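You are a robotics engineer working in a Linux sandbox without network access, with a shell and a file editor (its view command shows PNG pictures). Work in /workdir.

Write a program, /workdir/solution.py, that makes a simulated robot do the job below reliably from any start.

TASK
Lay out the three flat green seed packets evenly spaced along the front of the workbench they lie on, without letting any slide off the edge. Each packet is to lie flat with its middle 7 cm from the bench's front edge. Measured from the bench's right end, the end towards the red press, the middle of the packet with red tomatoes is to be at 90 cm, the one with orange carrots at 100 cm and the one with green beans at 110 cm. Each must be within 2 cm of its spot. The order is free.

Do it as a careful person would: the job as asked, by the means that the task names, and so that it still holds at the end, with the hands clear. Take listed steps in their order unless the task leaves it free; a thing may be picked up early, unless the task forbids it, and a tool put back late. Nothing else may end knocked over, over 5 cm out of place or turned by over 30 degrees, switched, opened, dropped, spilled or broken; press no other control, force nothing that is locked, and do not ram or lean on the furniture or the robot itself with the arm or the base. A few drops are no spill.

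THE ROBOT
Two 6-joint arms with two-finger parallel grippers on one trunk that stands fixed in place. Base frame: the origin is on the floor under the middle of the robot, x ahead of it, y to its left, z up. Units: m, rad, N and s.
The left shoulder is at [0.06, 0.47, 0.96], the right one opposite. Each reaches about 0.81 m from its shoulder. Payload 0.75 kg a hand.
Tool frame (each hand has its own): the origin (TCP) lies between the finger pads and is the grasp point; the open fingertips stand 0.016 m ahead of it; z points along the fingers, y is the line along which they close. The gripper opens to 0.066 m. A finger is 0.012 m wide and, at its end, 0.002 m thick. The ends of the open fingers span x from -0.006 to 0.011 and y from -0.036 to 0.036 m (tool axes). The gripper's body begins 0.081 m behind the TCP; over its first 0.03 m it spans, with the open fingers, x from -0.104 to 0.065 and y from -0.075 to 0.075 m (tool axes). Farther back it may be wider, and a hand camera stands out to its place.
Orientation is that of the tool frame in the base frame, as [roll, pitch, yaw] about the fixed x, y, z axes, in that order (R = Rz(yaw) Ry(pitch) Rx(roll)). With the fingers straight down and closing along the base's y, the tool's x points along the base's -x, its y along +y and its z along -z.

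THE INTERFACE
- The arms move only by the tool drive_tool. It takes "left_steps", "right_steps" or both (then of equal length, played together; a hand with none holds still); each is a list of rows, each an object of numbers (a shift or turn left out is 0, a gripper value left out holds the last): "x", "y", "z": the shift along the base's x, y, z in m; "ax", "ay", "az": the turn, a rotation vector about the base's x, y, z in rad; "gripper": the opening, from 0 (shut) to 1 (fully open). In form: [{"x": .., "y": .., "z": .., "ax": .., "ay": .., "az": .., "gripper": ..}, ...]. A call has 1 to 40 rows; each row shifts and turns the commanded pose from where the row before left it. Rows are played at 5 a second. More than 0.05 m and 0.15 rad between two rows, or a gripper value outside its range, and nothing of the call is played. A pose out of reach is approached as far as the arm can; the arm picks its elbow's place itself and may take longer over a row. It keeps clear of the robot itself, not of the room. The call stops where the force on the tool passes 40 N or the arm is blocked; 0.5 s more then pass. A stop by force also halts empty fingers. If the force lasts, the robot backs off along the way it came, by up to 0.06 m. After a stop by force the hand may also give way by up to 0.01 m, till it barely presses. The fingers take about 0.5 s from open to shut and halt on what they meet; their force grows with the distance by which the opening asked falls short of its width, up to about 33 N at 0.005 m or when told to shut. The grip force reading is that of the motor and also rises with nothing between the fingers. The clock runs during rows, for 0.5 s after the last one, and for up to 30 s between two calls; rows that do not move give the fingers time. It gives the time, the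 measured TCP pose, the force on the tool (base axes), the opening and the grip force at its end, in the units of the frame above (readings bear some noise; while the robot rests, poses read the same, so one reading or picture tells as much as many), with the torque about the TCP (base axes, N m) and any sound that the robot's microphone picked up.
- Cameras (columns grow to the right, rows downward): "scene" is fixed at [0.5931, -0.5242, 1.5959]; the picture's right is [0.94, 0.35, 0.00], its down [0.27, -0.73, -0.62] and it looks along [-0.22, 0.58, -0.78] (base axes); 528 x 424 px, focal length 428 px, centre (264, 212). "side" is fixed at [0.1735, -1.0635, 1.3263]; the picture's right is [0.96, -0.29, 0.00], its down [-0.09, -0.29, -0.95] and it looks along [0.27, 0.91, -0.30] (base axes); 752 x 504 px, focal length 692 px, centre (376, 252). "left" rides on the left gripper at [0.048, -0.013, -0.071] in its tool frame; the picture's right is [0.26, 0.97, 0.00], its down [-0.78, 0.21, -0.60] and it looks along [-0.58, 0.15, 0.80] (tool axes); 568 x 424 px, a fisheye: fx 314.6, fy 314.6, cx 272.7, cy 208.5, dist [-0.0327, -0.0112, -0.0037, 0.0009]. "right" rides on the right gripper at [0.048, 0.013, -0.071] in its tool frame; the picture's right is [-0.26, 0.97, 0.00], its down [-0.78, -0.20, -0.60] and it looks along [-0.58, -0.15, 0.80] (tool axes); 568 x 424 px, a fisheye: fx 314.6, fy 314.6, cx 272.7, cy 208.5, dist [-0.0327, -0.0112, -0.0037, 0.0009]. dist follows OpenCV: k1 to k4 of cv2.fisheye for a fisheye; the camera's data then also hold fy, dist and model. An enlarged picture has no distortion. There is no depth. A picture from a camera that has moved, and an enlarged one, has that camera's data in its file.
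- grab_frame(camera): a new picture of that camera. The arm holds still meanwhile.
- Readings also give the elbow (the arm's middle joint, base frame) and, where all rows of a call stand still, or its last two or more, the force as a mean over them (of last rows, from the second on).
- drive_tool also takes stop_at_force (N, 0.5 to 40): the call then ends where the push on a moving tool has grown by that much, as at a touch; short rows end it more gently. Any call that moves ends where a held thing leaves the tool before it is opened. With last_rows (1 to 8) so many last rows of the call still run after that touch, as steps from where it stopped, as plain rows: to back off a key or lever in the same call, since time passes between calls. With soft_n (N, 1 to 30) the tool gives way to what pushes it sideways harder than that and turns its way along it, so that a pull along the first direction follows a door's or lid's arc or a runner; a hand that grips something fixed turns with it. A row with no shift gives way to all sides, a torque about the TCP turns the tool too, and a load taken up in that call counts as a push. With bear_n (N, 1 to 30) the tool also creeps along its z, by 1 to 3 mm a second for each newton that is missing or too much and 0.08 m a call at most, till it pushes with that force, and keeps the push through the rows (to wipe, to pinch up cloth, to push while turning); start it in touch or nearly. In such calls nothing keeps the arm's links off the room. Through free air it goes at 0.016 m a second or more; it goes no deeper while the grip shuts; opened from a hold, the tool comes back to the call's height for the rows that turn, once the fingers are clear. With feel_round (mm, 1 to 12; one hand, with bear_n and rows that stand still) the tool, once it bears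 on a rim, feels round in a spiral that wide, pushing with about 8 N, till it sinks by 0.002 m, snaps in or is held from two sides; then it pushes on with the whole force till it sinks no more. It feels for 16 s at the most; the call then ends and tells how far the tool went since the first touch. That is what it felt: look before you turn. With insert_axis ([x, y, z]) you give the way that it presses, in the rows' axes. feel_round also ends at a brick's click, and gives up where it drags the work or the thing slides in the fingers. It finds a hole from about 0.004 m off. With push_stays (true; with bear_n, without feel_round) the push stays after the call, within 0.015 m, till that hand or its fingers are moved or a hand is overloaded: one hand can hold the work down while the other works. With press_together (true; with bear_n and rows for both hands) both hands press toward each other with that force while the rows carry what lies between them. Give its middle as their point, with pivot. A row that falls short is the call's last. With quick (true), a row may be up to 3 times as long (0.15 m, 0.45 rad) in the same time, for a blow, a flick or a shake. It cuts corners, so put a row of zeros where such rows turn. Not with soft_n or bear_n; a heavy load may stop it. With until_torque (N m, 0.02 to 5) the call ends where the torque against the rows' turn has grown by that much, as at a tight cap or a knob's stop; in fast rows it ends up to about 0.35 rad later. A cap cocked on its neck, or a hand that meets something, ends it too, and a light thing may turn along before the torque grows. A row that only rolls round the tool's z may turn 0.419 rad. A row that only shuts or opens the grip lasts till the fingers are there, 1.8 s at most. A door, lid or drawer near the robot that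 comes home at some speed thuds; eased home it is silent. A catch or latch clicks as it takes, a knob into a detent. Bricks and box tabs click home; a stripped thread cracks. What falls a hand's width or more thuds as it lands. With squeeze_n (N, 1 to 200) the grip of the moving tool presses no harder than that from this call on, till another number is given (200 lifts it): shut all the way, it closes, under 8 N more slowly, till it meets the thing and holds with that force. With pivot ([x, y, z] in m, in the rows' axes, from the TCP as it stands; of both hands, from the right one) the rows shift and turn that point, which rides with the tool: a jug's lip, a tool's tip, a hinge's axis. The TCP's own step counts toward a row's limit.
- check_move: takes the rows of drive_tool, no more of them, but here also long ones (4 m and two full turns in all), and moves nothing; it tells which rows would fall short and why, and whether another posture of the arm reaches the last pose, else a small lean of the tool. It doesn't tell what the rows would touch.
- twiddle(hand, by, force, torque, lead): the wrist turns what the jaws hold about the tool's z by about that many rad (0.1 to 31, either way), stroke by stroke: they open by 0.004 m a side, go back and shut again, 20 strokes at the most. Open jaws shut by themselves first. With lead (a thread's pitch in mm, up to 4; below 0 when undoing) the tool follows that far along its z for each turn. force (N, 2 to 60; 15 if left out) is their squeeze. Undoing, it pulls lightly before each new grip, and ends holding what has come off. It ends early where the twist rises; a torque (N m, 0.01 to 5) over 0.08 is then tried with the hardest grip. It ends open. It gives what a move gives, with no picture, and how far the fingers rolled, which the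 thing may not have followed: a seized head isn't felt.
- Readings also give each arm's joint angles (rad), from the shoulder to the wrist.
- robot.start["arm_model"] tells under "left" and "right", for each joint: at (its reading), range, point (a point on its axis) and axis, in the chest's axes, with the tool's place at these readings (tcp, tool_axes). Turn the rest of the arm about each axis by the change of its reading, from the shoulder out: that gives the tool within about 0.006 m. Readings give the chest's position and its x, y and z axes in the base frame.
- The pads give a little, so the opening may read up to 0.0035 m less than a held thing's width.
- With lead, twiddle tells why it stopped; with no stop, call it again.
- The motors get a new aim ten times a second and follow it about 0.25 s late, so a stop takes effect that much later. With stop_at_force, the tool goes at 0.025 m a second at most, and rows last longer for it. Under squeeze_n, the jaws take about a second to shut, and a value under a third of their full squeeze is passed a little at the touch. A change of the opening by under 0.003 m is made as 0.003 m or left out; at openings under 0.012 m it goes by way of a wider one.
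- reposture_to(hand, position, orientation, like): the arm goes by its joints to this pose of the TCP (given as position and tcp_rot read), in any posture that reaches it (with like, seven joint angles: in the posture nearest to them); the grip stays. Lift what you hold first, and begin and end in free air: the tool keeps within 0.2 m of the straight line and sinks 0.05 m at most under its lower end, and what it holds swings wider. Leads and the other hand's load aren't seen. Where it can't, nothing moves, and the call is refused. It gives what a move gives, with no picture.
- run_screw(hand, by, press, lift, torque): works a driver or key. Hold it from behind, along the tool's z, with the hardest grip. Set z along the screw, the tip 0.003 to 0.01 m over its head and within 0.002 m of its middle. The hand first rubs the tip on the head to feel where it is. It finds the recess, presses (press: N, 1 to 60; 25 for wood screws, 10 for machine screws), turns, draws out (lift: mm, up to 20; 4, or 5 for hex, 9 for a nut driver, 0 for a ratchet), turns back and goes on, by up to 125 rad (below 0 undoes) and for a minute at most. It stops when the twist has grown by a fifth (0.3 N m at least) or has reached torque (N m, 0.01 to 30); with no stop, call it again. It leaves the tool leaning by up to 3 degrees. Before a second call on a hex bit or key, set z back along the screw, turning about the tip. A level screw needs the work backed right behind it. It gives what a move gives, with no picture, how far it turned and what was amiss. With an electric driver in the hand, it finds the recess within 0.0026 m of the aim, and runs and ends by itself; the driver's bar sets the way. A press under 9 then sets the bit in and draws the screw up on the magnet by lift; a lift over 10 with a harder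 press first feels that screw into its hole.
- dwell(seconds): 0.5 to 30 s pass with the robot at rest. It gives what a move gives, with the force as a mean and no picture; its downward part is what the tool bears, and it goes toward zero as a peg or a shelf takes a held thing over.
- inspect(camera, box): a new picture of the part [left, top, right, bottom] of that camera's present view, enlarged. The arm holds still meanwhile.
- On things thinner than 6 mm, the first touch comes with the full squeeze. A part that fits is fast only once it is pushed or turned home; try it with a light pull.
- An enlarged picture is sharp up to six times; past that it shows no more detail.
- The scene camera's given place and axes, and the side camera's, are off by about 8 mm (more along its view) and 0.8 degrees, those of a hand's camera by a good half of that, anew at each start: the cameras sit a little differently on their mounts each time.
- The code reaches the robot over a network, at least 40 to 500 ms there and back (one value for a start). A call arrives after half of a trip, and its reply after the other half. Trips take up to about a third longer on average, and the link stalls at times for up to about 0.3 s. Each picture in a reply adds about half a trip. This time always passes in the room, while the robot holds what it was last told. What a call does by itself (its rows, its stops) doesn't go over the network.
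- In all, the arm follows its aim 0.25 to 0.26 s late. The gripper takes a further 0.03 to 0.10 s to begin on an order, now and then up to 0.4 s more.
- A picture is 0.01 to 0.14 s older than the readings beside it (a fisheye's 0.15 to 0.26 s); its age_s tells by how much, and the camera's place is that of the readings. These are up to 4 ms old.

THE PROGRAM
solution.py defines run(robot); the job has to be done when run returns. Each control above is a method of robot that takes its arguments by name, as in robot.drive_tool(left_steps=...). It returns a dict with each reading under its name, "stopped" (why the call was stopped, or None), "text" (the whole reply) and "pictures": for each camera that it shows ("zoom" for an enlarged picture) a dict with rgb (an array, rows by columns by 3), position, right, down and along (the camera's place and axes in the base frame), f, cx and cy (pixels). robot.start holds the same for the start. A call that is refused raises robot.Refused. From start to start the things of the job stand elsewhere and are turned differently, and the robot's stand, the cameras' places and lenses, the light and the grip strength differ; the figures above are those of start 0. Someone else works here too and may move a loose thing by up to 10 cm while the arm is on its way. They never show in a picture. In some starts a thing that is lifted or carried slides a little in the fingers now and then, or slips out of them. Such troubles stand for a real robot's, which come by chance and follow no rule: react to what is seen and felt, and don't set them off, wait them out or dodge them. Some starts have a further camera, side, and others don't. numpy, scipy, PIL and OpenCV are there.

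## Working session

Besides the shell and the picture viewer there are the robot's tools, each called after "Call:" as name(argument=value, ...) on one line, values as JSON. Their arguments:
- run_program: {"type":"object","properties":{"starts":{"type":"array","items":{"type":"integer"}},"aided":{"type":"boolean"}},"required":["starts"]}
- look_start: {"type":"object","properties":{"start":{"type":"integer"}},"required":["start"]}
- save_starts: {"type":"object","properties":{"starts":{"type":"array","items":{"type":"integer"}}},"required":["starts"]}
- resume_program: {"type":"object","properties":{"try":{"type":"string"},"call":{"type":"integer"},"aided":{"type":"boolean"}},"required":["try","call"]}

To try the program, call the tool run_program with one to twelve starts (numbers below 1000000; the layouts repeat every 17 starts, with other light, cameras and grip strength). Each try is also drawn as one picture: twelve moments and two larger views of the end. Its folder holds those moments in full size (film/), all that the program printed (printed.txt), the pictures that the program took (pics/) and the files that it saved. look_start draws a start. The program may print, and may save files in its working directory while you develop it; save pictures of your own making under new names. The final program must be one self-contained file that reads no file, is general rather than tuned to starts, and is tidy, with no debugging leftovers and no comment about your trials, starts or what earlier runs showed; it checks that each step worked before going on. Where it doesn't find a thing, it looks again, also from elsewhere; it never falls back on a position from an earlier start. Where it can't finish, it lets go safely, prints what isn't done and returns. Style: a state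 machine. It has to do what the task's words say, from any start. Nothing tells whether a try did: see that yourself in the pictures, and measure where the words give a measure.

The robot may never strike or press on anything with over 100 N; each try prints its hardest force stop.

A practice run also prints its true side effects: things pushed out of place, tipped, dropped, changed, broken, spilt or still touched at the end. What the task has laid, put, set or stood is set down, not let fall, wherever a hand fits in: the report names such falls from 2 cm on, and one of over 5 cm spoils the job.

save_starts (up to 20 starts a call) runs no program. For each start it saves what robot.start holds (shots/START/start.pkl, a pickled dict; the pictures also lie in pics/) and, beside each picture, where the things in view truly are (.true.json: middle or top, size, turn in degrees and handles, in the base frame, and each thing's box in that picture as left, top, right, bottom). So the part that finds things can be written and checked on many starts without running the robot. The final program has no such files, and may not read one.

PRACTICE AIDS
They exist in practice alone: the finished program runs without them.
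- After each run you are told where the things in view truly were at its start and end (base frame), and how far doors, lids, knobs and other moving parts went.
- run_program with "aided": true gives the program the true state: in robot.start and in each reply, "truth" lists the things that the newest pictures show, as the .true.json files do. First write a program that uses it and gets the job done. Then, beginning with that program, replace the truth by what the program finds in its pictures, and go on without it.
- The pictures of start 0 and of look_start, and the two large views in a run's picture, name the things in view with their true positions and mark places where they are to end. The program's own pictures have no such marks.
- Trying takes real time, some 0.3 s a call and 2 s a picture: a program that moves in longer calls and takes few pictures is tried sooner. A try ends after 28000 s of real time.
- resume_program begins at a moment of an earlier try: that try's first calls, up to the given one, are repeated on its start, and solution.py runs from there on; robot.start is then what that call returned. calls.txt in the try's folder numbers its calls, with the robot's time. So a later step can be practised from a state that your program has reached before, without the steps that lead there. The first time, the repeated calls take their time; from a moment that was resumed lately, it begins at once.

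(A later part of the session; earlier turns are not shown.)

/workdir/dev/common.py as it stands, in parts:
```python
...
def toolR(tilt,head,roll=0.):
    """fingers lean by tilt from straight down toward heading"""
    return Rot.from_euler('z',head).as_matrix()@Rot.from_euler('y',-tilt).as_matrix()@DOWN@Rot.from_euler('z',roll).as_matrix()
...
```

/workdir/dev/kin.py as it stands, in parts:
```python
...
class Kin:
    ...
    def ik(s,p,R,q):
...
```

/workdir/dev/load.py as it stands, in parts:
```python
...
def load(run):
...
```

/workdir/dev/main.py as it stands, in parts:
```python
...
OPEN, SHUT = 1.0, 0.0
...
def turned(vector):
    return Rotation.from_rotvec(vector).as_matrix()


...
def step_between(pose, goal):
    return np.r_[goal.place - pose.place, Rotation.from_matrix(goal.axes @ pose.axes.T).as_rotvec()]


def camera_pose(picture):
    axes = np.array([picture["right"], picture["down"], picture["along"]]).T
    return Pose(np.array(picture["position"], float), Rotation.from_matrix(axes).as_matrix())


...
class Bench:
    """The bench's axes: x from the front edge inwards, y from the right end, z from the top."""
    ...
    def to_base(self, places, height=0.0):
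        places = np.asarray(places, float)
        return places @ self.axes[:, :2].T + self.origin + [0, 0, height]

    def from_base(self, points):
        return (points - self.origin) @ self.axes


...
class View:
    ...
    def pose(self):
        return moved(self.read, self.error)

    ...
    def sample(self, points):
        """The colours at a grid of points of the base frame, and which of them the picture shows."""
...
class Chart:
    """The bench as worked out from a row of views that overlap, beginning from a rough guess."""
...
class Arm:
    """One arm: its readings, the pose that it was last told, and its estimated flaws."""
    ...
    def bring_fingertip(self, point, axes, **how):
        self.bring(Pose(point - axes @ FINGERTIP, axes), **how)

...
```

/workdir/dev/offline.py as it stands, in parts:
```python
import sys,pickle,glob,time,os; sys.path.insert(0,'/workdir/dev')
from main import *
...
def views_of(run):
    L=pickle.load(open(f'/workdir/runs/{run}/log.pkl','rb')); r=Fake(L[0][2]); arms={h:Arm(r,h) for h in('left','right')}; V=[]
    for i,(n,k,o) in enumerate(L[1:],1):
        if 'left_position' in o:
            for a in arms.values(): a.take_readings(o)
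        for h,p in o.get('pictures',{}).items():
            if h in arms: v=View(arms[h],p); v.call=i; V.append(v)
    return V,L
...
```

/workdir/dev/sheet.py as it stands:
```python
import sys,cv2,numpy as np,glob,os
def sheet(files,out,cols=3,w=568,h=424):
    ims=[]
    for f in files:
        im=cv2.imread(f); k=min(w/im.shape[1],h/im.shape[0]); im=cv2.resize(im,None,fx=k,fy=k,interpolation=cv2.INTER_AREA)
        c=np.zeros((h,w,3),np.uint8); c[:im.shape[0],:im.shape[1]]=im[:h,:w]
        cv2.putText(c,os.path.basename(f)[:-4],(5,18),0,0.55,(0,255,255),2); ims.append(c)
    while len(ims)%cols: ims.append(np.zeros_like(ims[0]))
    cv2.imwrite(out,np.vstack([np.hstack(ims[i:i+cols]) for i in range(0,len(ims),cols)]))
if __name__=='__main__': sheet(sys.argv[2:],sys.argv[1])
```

Call:
run_program(starts=[0])

```text
start 0: the program ran to its end; ended at 180 s after 129 calls; force stops 0; side effects: none; picture: runs/007_start0/film.png
truly, at the start (base frame, m): seed packet middle [0.547, -0.035, 0.861], turned -90.0 degrees; machine bench top [0.55, 0.03, 0.86], turned -90.0 degrees; seed packet middle [0.562, -0.239, 0.861], turned -90.0 degrees; seed packet middle [0.537, 0.27, 0.861], turned -90.0 degrees; wire wheel shield middle [0.617, 0.2, 1.105], turned to -0.0 degrees (shut 0.0, open 80.0); bench grinder stop button middle [0.648, 0.32, 0.91], slid to -0.0 (shut 0.0, open 0.003); bench grinder start button middle [0.648, 0.38, 0.91], slid to -0.0 (shut 0.0, open 0.003); wire wheel middle [0.73, 0.2, 1.01], turned to 0.0 degrees (shut 0.0, open 360.0); grinding wheel shield middle [0.662, 0.5, 1.159], turned to 80.0 degrees (shut 0.0, open 80.0); disc sander power switch middle [0.723, -0.28, 0.889], turned to -9.0 degrees (shut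 -9.0, open 9.0)
truly, at the end (base frame, m): seed packet middle [0.548, 0.029, 0.861], turned -91.0 degrees; machine bench top [0.55, 0.03, 0.86], turned -90.0 degrees; seed packet middle [0.549, -0.067, 0.861], turned -88.0 degrees; seed packet middle [0.551, 0.127, 0.861], turned -90.0 degrees; wire wheel shield middle [0.617, 0.2, 1.105], turned to -0.0 degrees (shut 0.0, open 80.0); bench grinder stop button middle [0.648, 0.32, 0.91], slid to -0.0 (shut 0.0, open 0.003); wire wheel middle [0.73, 0.2, 1.01], turned to 0.0 degrees (shut 0.0, open 360.0); bench grinder start button middle [0.648, 0.38, 0.91], slid to -0.0 (shut 0.0, open 0.003); grinding wheel shield middle [0.662, 0.5, 1.159], turned to 80.0 degrees (shut 0.0, open 80.0)
truly, parts that move: wire wheel shield turns from 0 (shut) to 80 (open) degrees: -0 at the start, -0 to -0 on the way, -0 at the end; bench grinder stop button slides from 0 (shut) to 3 (open) mm: -0 at the start, -0 to -0 on the way, -0 at the end; bench grinder start button slides from 0 (shut) to 3 (open) mm: -0 at the start, -0 to -0 on the way, -0 at the end; wire wheel turns from 0 (shut) to 360 (open) degrees: 0 at the start, 0 to 0 on the way, 0 at the end; grinding wheel shield turns from 0 (shut) to 80 (open) degrees: 80 at the start, 80 to 80 on the way, 80 at the end; disc sander power switch turns from -9 (shut) to 9 (open) degrees: -9 at the start, -9 to -9 on the way, -9 at the end; nail slides from 0 (shut) to 23 (open) mm: 0 at the start, 0 to 0 on the way, 0 at the end; grinding wheel turns from 0 (shut) to 360 (open) degrees: 0 at the start, 0 to 0 on the way, 0 at the end
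Done: the packet with tomatoes is seen 4 mm from its spot.
Done: the packet with carrots is seen 3 mm from its spot.
Done: the packet with beans is seen 3 mm from its spot.
```

```bash
cd /workdir; cat runs/007_start0/trace.txt; ls runs/007_start0/pics/*.png; grep -c . runs/007_start0/calls.txt; tail -3 runs/007_start0/calls.txt | cut -c1-300
```

```text
survey calls 1-20 52s [ 468.9 -964.2  860.5] yaw 0.0066 th 0.0272
refine calls 21-26 26s [ 477.1 -964.8  859.7] yaw 0.0069 th 0.0361
look calls 27-30 16s beans [  57.2 1240.5] -0 carrots [ 67.  935.8] -0 tomatoes [ 81.9 731.7] -0
plan calls 31-30 0s beans left touch [  30.  1240.5] legs [  12.9  -12.7    0.9 -127.6]
approach calls 31-34 9s tip [  24.5 1241.8   22.4] peek [0.6 1.  1.  0.8] [0.7 3.2]
press calls 35-43 15s tip [  25.1 1239.9    1.8]
drag calls 44-48 14s tip [  38.8 1099.6    1.7]
lift calls 49-50 4s 
look calls 51-54 9s beans [  71.4 1097.1] 0 carrots [ 66.9 935.6] -0 tomatoes [ 82.  731.7] 0
plan calls 55-54 0s carrots left touch [ 37.4 935.6] legs [ 3.   3.1 -0.4 61.3]
approach calls 55-58 10s tip [ 36.3 938.4  17.1] peek [0.4 0.  0.  0. ] [10.5  0.1]
press calls 59-66 12s tip [ 35.  937.6   0.2]
drag calls 67-71 11s tip [  36.7 1001.7    0.3]
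lift calls 72-73 4s 
look calls 74-77 10s beans [  71.4 1097.2] 0 carrots [150.6 950.5] -0 tomatoes [ 82.  731.6] -0
plan calls 78-77 0s carrots left touch [105.1 950.5] legs [-80.9  48.9   0.    0. ]
approach calls 78-81 9s tip [103.6 950.4  15.9] peek [0.8 1.  1.  0.6] [-0.6  4.5]
press calls 82-88 12s tip [103.3 950.5   2.3]
drag calls 89-91 10s tip [ 22.8 999.4   2. ]
lift calls 92-93 4s 
look calls 94-97 10s beans [  71.6 1097.3] 0 carrots [ 67.6 999.3] -1 tomatoes [ 82.1 731.7] -0
plan calls 98-97 0s tomatoes right touch [ 52.5 731.7] legs [-12.2  12.   -1.1 156.2]
approach calls 98-101 9s tip [ 47.7 729.7  23. ] peek [0.7 1.  0.7 1. ] [-3.2 -3.7]
press calls 102-111 15s tip [ 46.9 729.1  -0.7]
drag calls 112-116 16s tip [ 34.5 898.   -1.3]
lift calls 117-119 6s 
look calls 120-123 9s beans [  71.  1097.3] -0 tomatoes [ 68.9 903.9] 2
search calls 124-129 14s beans [  71.3 1097.3] 0 carrots [ 67.5 999.3] -1 tomatoes [ 68.7 903.9] 2
plan calls 130-129 0s 
report calls 130-129 0s 
runs/007_start0/pics/000_left.png
runs/007_start0/pics/000_right.png
runs/007_start0/pics/000_scene.png
runs/007_start0/pics/000_side.png
runs/007_start0/pics/003_right.png
runs/007_start0/pics/006_right.png
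runs/007_start0/pics/009_right.png
runs/007_start0/pics/011_right.png
runs/007_start0/pics/014_right.png
runs/007_start0/pics/016_right.png
runs/007_start0/pics/018_left.png
runs/007_start0/pics/021_left.png
runs/007_start0/pics/023_left.png
runs/007_start0/pics/028_right.png
runs/007_start0/pics/030_right.png
runs/007_start0/pics/033_left.png
runs/007_start0/pics/036_left.png
runs/007_start0/pics/038_right.png
runs/007_start0/pics/042_left.png
runs/007_start0/pics/065_left.png
runs/007_start0/pics/068_right.png
runs/007_start0/pics/071_left.png
runs/007_start0/pics/093_left.png
runs/007_start0/pics/096_right.png
runs/007_start0/pics/099_left.png
runs/007_start0/pics/117_left.png
runs/007_start0/pics/119_right.png
runs/007_start0/pics/123_right.png
runs/007_start0/pics/147_left.png
runs/007_start0/pics/149_right.png
runs/007_start0/pics/152_left.png
runs/007_start0/pics/154_left.png
runs/007_start0/pics/156_right.png
129
127 177.4 s grab_frame
128 179.2 s drive_tool
129 179.4 s grab_frame
```

View /workdir/runs/007_start0/film.png

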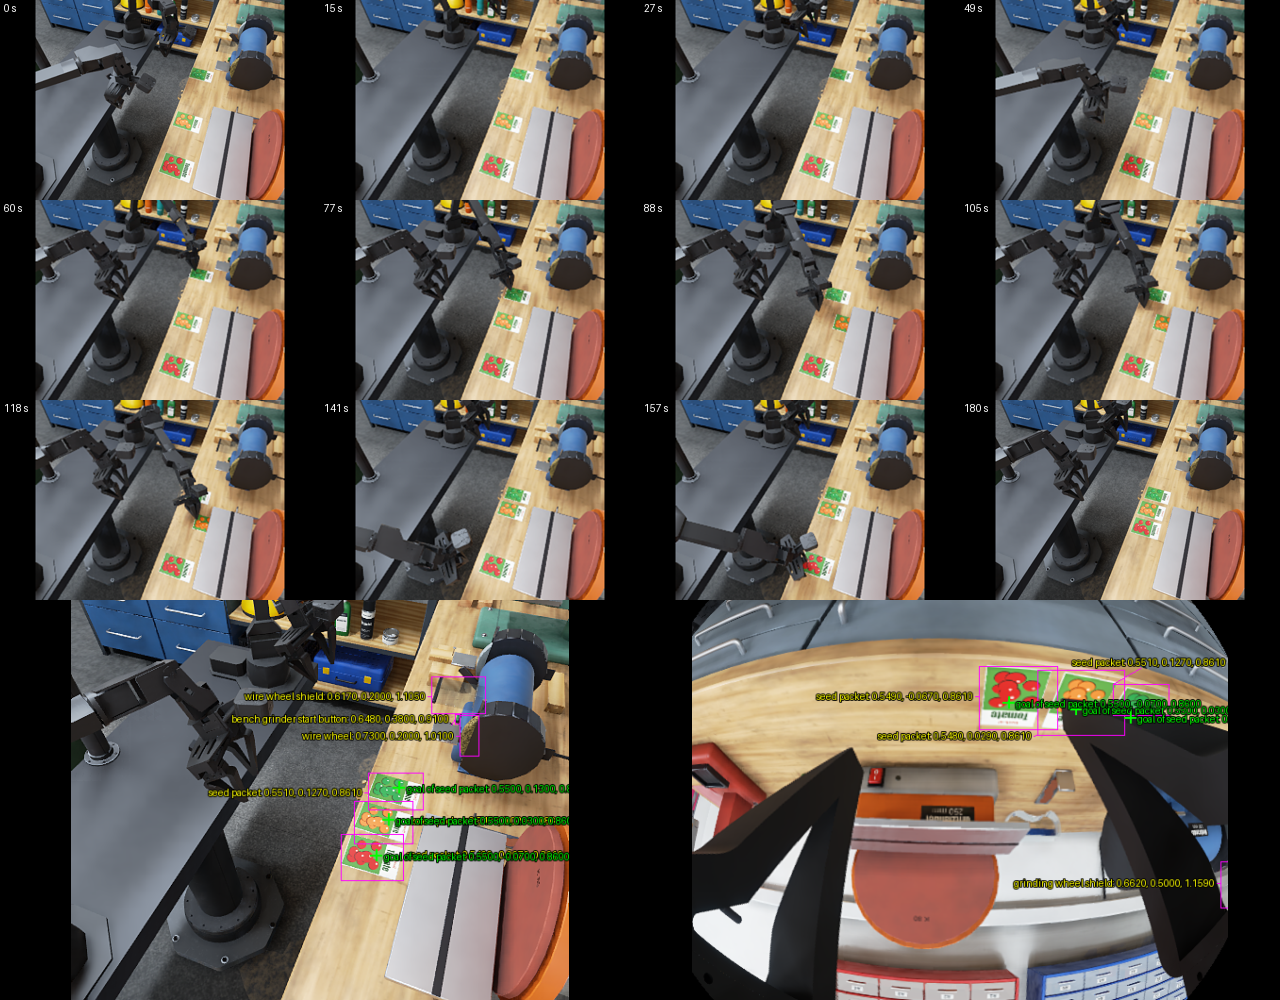

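```bash
cd /workdir; P=runs/007_start0/pics; python3 dev/sheet.py /tmp/s.png $P/042_left.png $P/065_left.png $P/071_left.png $P/093_left.png $P/099_left.png $P/123_right.png
```

```text
(no output)
```

View /tmp/s.png

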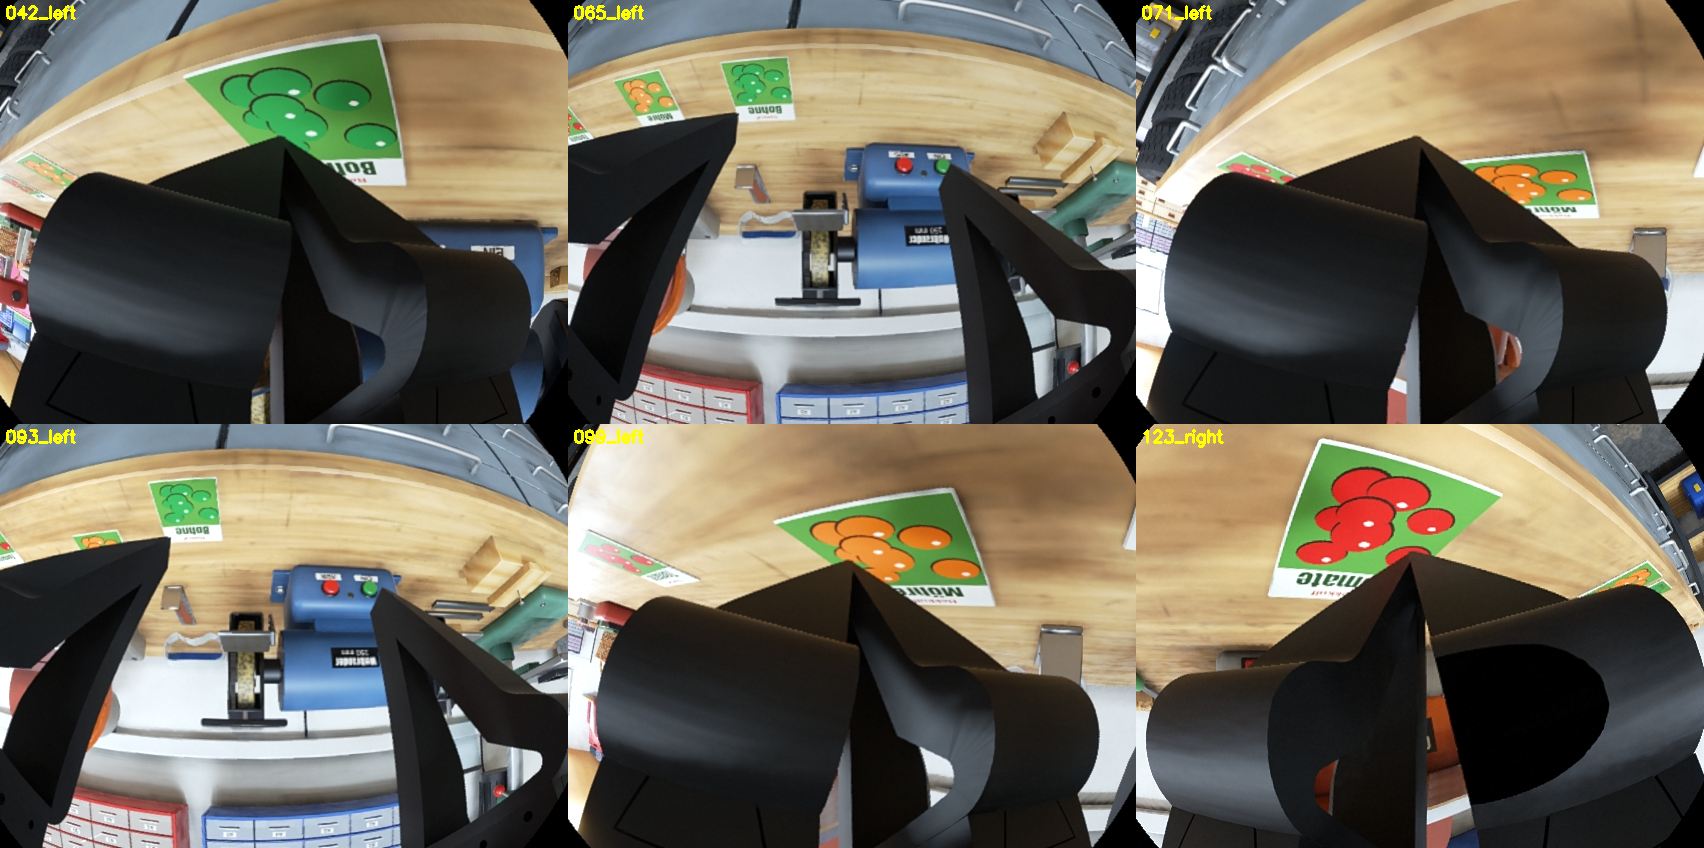

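```bash
cd /workdir; cat > dev/exp5.py <<'E'


def run(robot):
    import pickle
    r = Arm(robot, "right"); log = []
    for roll in (0, np.pi / 2, -np.pi / 2):
        axes = turned([0, -0.78, 0]) @ np.diag([-1.0, 1.0, -1.0]) @ turned([0, 0, roll])
        if roll < 0:
            r.bring_fingertip(np.array([0.44, -0.5, 1.0]), turned([0, -0.78, 0]) @ np.diag([-1.0, 1.0, -1.0]))
        r.bring_fingertip(np.array([0.44, -0.5, 1.0]), axes, grip=SHUT, rest=4)
        o = robot.grab_frame(camera="side"); log.append((r.read, o["pictures"]))
        print(roll, np.round(step_between(r.read, r.told), 3))
    pickle.dump([(tuple(a), b) for a, b in log], open("log.pkl", "wb"))
E
cat dev/main.py dev/exp5.py > solution.py
```

```text
(no output)
```

Call:
run_program(starts=[0], aided=true)

```text
start 0: the program ran to its end; ended at 17 s after 7 calls; force stops 0; side effects: none; picture: runs/008_start0/film.png
truly, at the start (base frame, m): seed packet middle [0.547, -0.035, 0.861], turned -90.0 degrees; machine bench top [0.55, 0.03, 0.86], turned -90.0 degrees; seed packet middle [0.562, -0.239, 0.861], turned -90.0 degrees; seed packet middle [0.537, 0.27, 0.861], turned -90.0 degrees; wire wheel shield middle [0.617, 0.2, 1.105], turned to -0.0 degrees (shut 0.0, open 80.0); bench grinder stop button middle [0.648, 0.32, 0.91], slid to -0.0 (shut 0.0, open 0.003); bench grinder start button middle [0.648, 0.38, 0.91], slid to -0.0 (shut 0.0, open 0.003); wire wheel middle [0.73, 0.2, 1.01], turned to 0.0 degrees (shut 0.0, open 360.0); grinding wheel shield middle [0.662, 0.5, 1.159], turned to 80.0 degrees (shut 0.0, open 80.0); disc sander power switch middle [0.723, -0.28, 0.889], turned to -9.0 degrees (shut -9.0, open 9.0)
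truly, at the end (base frame, m): seed packet middle [0.547, -0.035, 0.861], turned -90.0 degrees; machine bench top [0.55, 0.03, 0.86], turned -90.0 degrees; seed packet middle [0.562, -0.239, 0.861], turned -90.0 degrees; seed packet middle [0.537, 0.27, 0.861], turned -90.0 degrees; wire wheel shield middle [0.617, 0.2, 1.105], turned to -0.0 degrees (shut 0.0, open 80.0); bench grinder stop button middle [0.648, 0.32, 0.91], slid to -0.0 (shut 0.0, open 0.003); arbor press ram middle [0.69, -0.69, 1.096], slid to -0.0 (shut 0.0, open 0.067); bench grinder start button middle [0.648, 0.38, 0.91], slid to -0.0 (shut 0.0, open 0.003); wire wheel middle [0.73, 0.2, 1.01], turned to 0.0 degrees (shut 0.0, open 360.0); disc sander power switch middle [0.723, -0.28, 0.889], turned to -9.0 degrees (shut -9.0, open 9.0); machine bench top right drawer middle [0.685, -0.645, 0.737], slid to 0.0 (shut 0.0, open 0.424); grinding wheel shield middle [0.662, 0.5, 1.159], turned to 80.0 degrees (shut 0.0, open 80.0); hand file middle [0.895, -0.45, 0.871], turned 0.0 degrees
truly, parts that move: wire wheel shield turns from 0 (shut) to 80 (open) degrees: -0 at the start, -0 to -0 on the way, -0 at the end; bench grinder stop button slides from 0 (shut) to 3 (open) mm: -0 at the start, -0 to -0 on the way, -0 at the end; bench grinder start button slides from 0 (shut) to 3 (open) mm: -0 at the start, -0 to -0 on the way, -0 at the end; wire wheel turns from 0 (shut) to 360 (open) degrees: 0 at the start, 0 to 0 on the way, 0 at the end; grinding wheel shield turns from 0 (shut) to 80 (open) degrees: 80 at the start, 80 to 80 on the way, 80 at the end; disc sander power switch turns from -9 (shut) to 9 (open) degrees: -9 at the start, -9 to -9 on the way, -9 at the end; machine bench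 top right drawer slides from 0 (shut) to 424 (open) mm: 0 at the start, 0 to 0 on the way, 0 at the end; pressed bearing slides from 0 (shut) to 11 (open) mm: 0 at the start, 0 to 0 on the way, 0 at the end
0 [ 0.001 -0.002 -0.005 -0.011 -0.002 -0.017]
1.5707963267948966 [ 0.001 -0.     0.001  0.007 -0.01   0.012]
-1.5707963267948966 [ 0.     0.001 -0.001 -0.01  -0.031 -0.011]
```

```bash
cd /workdir; cat > /tmp/t4.py <<'E'
import sys; sys.path.insert(0,'dev')
from main import *
import pickle
L=pickle.load(open('runs/008_start0/log.pkl','rb')); ims=[]
for (p,R),pics in L:
    c=pics['side']; C=camera_pose(c); tip=p+R@[0,0,.016]
    u,v=np.meshgrid(np.arange(-.28,.06,.0005),np.arange(.26,-.03,-.0005))
    P=tip+np.stack([u,0*u,v],-1); r=(P-C.place)@C.axes
    px=(r[...,:2]/r[...,2:]*c['f']+[c['cx'],c['cy']]).astype(np.float32)
    im=cv2.remap(np.asarray(c['rgb'])[...,::-1].copy(),px,None,cv2.INTER_CUBIC)
    im=(255*(im/255.)**.6).astype(np.uint8)
    for k in range(0,680,40): im[:,k]=im[:,k]//2+np.array([0,100,100],np.uint8)*(2 if k==560 else 1)//2
    for k in range(0,580,40): im[k]=im[k]//2+np.array([0,100,100],np.uint8)*(2 if k==520 else 1)//2
    ims.append(im)
cv2.imwrite('/tmp/s.png',np.hstack(ims))
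E
python3 /tmp/t4.py
```

```text
(no output)
```

View /tmp/s.png

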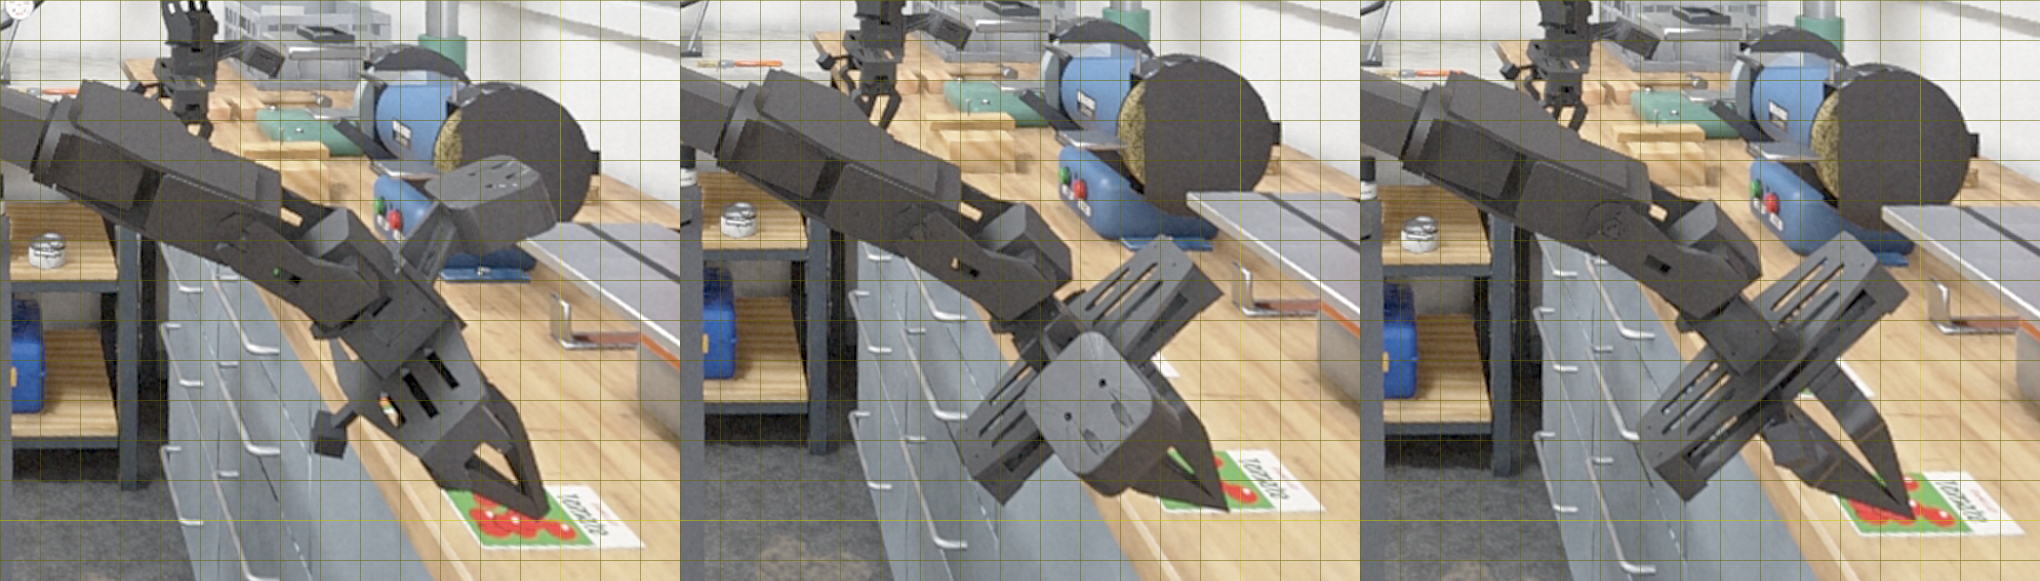

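```bash
cd /workdir
python3 - <<'E'
import json,glob
seen=set()
for f in glob.glob('shots/0/pics/*.true.json'):
    for t in json.load(open(f))['things']:
        if t['name'] not in seen and t['name']!='seed packet':
            seen.add(t['name']); print({k:v for k,v in t.items() if k in('name','centre','top','size','yaw','tilt','hinge','handles','now')})
E
cat > /tmp/t5.py <<'E'
import sys; sys.path.insert(0,'/workdir/dev')
from offline import *
V,L=views_of('007_start0')
c=Chart(V[:9],Bench([.5,0,.86]))
for v in V[9:]: v.error=v.effects@v.arm.flaws
c=Chart(V[:12],c.bench); b=c.bench
for v in V[12:]: v.error=v.effects@v.arm.flaws
# vertical slices through the grinder's wheel (y=1.17) and the sander (y=.8), seen from the side
ims=[]
for y,ids in((1.17,(6,0,8)),(0.94,(7,11,6))):
  row=[]
  for i in ids:
    v=V[i]; x,z=np.meshgrid(np.arange(0,.32,.0005),np.arange(.30,-.01,-.0005))
    P=b.to_base(np.stack([x,0*x+y],-1))+z[...,None]*[0,0,1]
    im=v.sample(P)[0][...,::-1].astype(np.uint8).copy()
    for k in range(0,640,40): im[:,k]=im[:,k]//2+np.array([0,60,60],np.uint8)*(2 if k%200==0 else 1)
    for k in range(0,620,40): im[k]=im[k]//2+np.array([0,60,60],np.uint8)*(2 if k%200==0 else 1)
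    cv2.putText(im,f'y={y} cam {b.from_base(v.pose.place).round(2)}',(5,20),0,.6,(0,255,255),2); row.append(im)
  ims.append(np.hstack(row))
cv2.imwrite('/tmp/s.png',np.vstack(ims))
E
python3 /tmp/t5.py
```

```text
{'name': 'machine bench', 'top': [0.55, 0.03, 0.86], 'size': [0.24, 0.12], 'yaw': -90.0}
{'name': 'wire wheel shield', 'centre': [0.617, 0.2, 1.105], 'handles': [[0.582, 0.2, 1.105]], 'now': -0.0}
{'name': 'bench grinder stop button', 'centre': [0.648, 0.32, 0.91], 'handles': [[0.644, 0.32, 0.91]], 'now': -0.0}
{'name': 'bench grinder start button', 'centre': [0.648, 0.38, 0.91], 'handles': [[0.644, 0.38, 0.91]], 'now': -0.0}
{'name': 'wire wheel', 'centre': [0.73, 0.2, 1.01], 'now': 0.0}
{'name': 'grinding wheel shield', 'centre': [0.662, 0.5, 1.159], 'handles': [[0.656, 0.5, 1.194]], 'now': 80.0}
{'name': 'disc sander power switch', 'centre': [0.723, -0.28, 0.889], 'handles': [[0.717, -0.28, 0.9]], 'now': -9.0}
```

View /tmp/s.png

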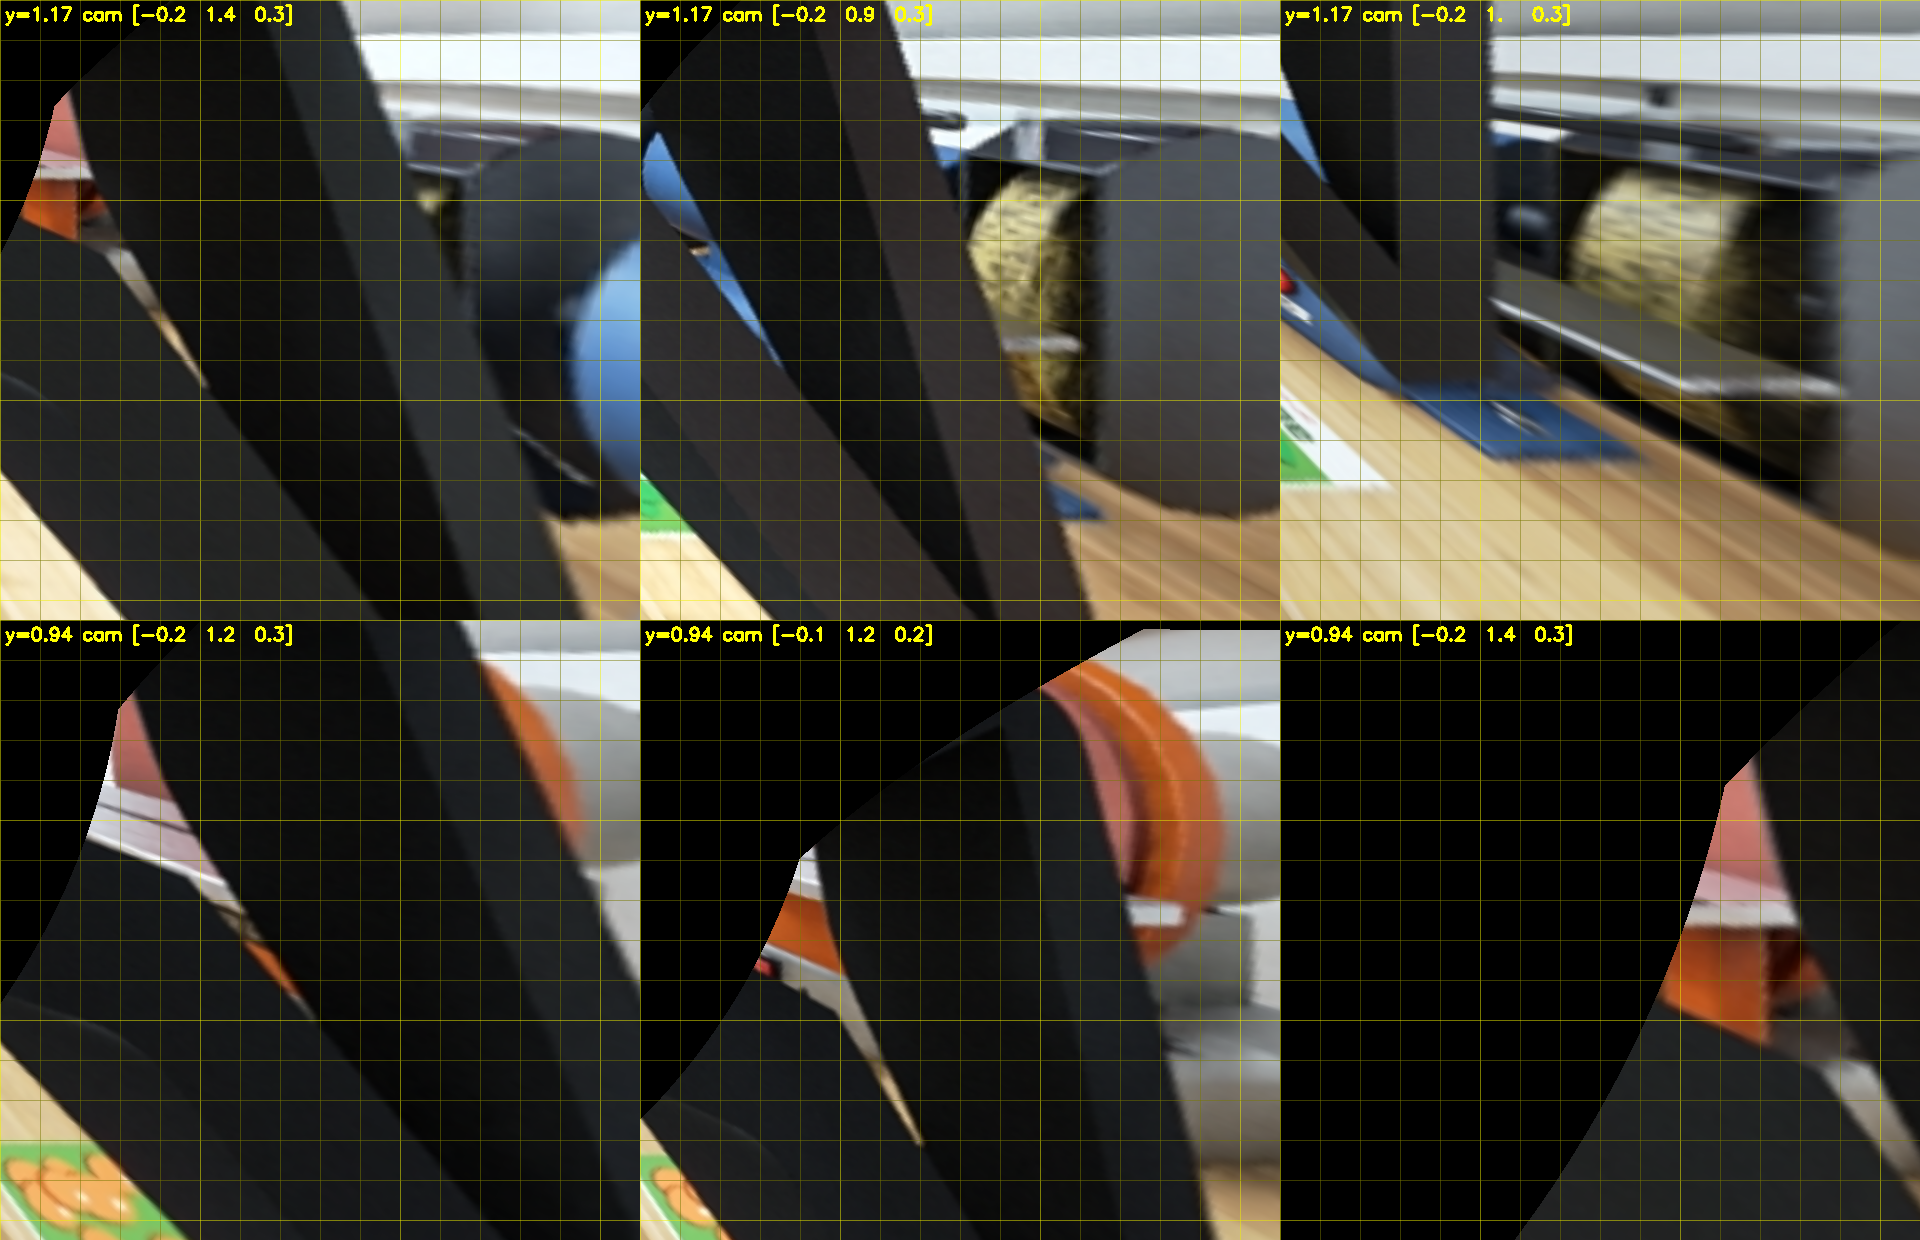

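```bash
cd /workdir; python3 - <<'E'
import sys,pickle,glob; sys.path.insert(0,'/workdir/dev')
from kin import *; from common import toolR
n=0
for f in sorted(glob.glob('runs/*/log.pkl')):
    try: L=pickle.load(open(f,'rb'))
    except Exception as e: continue
    for x in L:
        if len(x)==3 and 'reach' in x[2].get('text',''):
            n+=1
            if n<5: print(f,[l for l in x[2]['text'].split('\n') if 'reach' in l],x[2]['stopped'])
print(n)
st=pickle.load(open('/workdir/shots/0/start.pkl','rb'))
K=Kin(st,'right')
np.set_printoptions(precision=2,suppress=True)
for tilt,xs in((.8,(.51,.57,.62)),(.92,(.60,.68))):
  for x in xs:
    for y in(-.5,-.35,-.2,-.05,.03):
      az=np.arctan2(y+.47,x-.06); hd=az-.25; R=toolR(tilt,hd); ah=np.array([np.cos(hd),np.sin(hd),0]); out=[]
      q=[az,.3,1.9,-1.2,.3,1.4]
      for back,h in((.08,.07),(.025,.035),(0,0)):
        p=np.array([x,y,.862+h])-back*ah-R@[.009,0,.016]
        q,e=K.ik(p,R,q); out.append(f'{q[1:]} {e:.3f}')
      print(tilt,x,y,*out,round(np.linalg.norm((K.P[4]-K.P[1])[:2]),3))
E
```

```text
runs/003_start0/log.pkl ['left hand out of reach, approached as far as the arm can: row 2 (row 2: joint 5 at its end (1 is at the shoulder); short by 0.005 m and 0.0 rad)'] None
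runs/004_start0/log.pkl ['right hand out of reach, approached as far as the arm can: row 7 (row 7: joint 2 at its end (1 is at the shoulder); short by 0.001 m and 0.0 rad)'] None
runs/004_start0/log.pkl ['right hand out of reach, approached as far as the arm can: row 1 (row 1: joint 2 at its end (1 is at the shoulder); short by 0.006 m and 0.035 rad)'] None
3
0.8 0.51 -0.5 [-0.21  2.42 -1.06  0.4   1.38] 0.000 [ 0.02  2.3  -1.36  0.29  1.64] 0.000 [ 0.18  2.24 -1.74  0.26  2.01] 0.000 0.309
0.8 0.51 -0.35 [-0.17  2.37 -1.05  0.39  1.36] 0.000 [ 0.06  2.24 -1.32  0.29  1.59] 0.000 [ 0.21  2.19 -1.67  0.26  1.93] 0.000 0.324
0.8 0.51 -0.2 [ 0.01  2.17 -0.98  0.37  1.25] 0.000 [ 0.22  2.02 -1.09  0.3   1.34] 0.000 [ 0.36  1.95 -1.31  0.25  1.55] 0.000 0.383
0.8 0.51 -0.05 [ 0.26  1.81 -0.76  0.41  0.99] 0.000 [ 0.47  1.62 -0.72  0.38  0.93] 0.000 [ 0.59  1.53 -0.76  0.34  0.97] 0.000 0.473
0.8 0.51 0.03 [ 0.43  1.55 -0.61  0.48  0.82] 0.000 [ 0.64  1.31 -0.53  0.48  0.72] 0.000 [ 0.78  1.18 -0.53  0.46  0.7 ] 0.000 0.53
0.8 0.57 -0.5 [-0.03  2.22 -1.    0.37  1.29] 0.000 [ 0.18  2.07 -1.15  0.29  1.4 ] 0.000 [ 0.32  2.01 -1.4   0.25  1.65] 0.000 0.369
0.8 0.57 -0.35 [ 0.01  2.17 -0.98  0.37  1.26] 0.000 [ 0.22  2.02 -1.1   0.29  1.34] 0.000 [ 0.35  1.95 -1.32  0.25  1.56] 0.000 0.382
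0.8 0.57 -0.2 [ 0.16  1.97 -0.86  0.38  1.11] 0.000 [ 0.36  1.8  -0.87  0.33  1.1 ] 0.000 [ 0.49  1.72 -0.98  0.29  1.19] 0.000 0.435
0.8 0.57 -0.05 [ 0.39  1.61 -0.64  0.46  0.86] 0.000 [ 0.6   1.38 -0.57  0.46  0.76] 0.000 [ 0.73  1.26 -0.57  0.43  0.75] 0.000 0.518
0.8 0.57 0.03 [ 0.56  1.32 -0.51  0.55  0.7 ] 0.000 [ 0.8   1.01 -0.42  0.6   0.59] 0.000 [ 0.95  0.84 -0.4   0.61  0.55] 0.000 0.572
0.8 0.62 -0.5 [ 0.11  2.03 -0.9   0.38  1.16] 0.000 [ 0.32  1.87 -0.94  0.32  1.17] 0.000 [ 0.45  1.79 -1.08  0.27  1.3 ] 0.000 0.419
0.8 0.62 -0.35 [ 0.14  1.99 -0.87  0.38  1.12] 0.000 [ 0.35  1.82 -0.89  0.33  1.12] 0.000 [ 0.48  1.74 -1.    0.28  1.22] 0.000 0.431
0.8 0.62 -0.2 [ 0.28  1.79 -0.74  0.42  0.98] 0.000 [ 0.48  1.59 -0.7   0.39  0.9 ] 0.000 [ 0.61  1.49 -0.73  0.35  0.93] 0.000 0.479
0.8 0.62 -0.05 [ 0.52  1.4  -0.54  0.52  0.74] 0.000 [ 0.74  1.12 -0.46  0.55  0.63] 0.000 [ 0.88  0.98 -0.44  0.55  0.6 ] 0.000 0.557
0.8 0.62 0.03 [ 0.7   1.08 -0.43  0.64  0.61] 0.000 [ 1.    0.63 -0.33  0.77  0.47] 0.000 [ 1.22  0.15 -0.27  0.92  0.38] 0.028 0.6
0.92 0.6 -0.5 [ 0.05  2.2  -1.49  0.35  1.77] 0.000 [ 0.26  2.04 -1.7   0.3   1.94] 0.000 [ 0.4   1.96 -1.93  0.3   2.16] 0.000 0.382
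0.92 0.6 -0.35 [ 0.08  2.15 -1.46  0.35  1.73] 0.000 [ 0.29  1.99 -1.64  0.3   1.88] 0.000 [ 0.43  1.91 -1.86  0.29  2.09] 0.000 0.394
0.92 0.6 -0.2 [ 0.22  1.96 -1.3   0.34  1.55] 0.000 [ 0.42  1.77 -1.36  0.29  1.57] 0.000 [ 0.55  1.68 -1.5   0.27  1.71] 0.000 0.445
0.92 0.6 -0.05 [ 0.44  1.6  -0.96  0.37  1.17] 0.000 [ 0.65  1.36 -0.86  0.36  1.04] 0.000 [ 0.79  1.23 -0.86  0.34  1.03] 0.000 0.525
0.92 0.6 0.03 [ 0.6   1.32 -0.74  0.44  0.92] 0.000 [ 0.84  1.   -0.6   0.48  0.75] 0.000 [ 1.    0.81 -0.55  0.5   0.69] 0.000 0.576
0.92 0.68 -0.5 [ 0.26  1.88 -1.24  0.34  1.48] 0.000 [ 0.47  1.69 -1.25  0.3   1.46] 0.000 [ 0.6   1.6  -1.36  0.27  1.56] 0.000 0.462
0.92 0.68 -0.35 [ 0.29  1.84 -1.19  0.34  1.43] 0.000 [ 0.5   1.64 -1.18  0.3   1.38] 0.000 [ 0.63  1.54 -1.27  0.28  1.47] 0.000 0.472
0.92 0.68 -0.2 [ 0.42  1.64 -1.    0.37  1.21] 0.000 [ 0.63  1.4  -0.9   0.35  1.09] 0.000 [ 0.76  1.28 -0.92  0.33  1.09] 0.000 0.517
0.92 0.68 -0.05 [ 0.65  1.24 -0.69  0.47  0.86] 0.000 [ 0.9   0.88 -0.54  0.53  0.69] 0.000 [ 1.09  0.64 -0.48  0.57  0.61] 0.000 0.589
0.92 0.68 0.03 [ 0.85  0.87 -0.52  0.6   0.66] 0.000 [ 1.2   0.31 -0.36  0.77  0.46] 0.086 [ 1.15  0.33 -0.36  0.68  0.47] 0.139 0.588
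```

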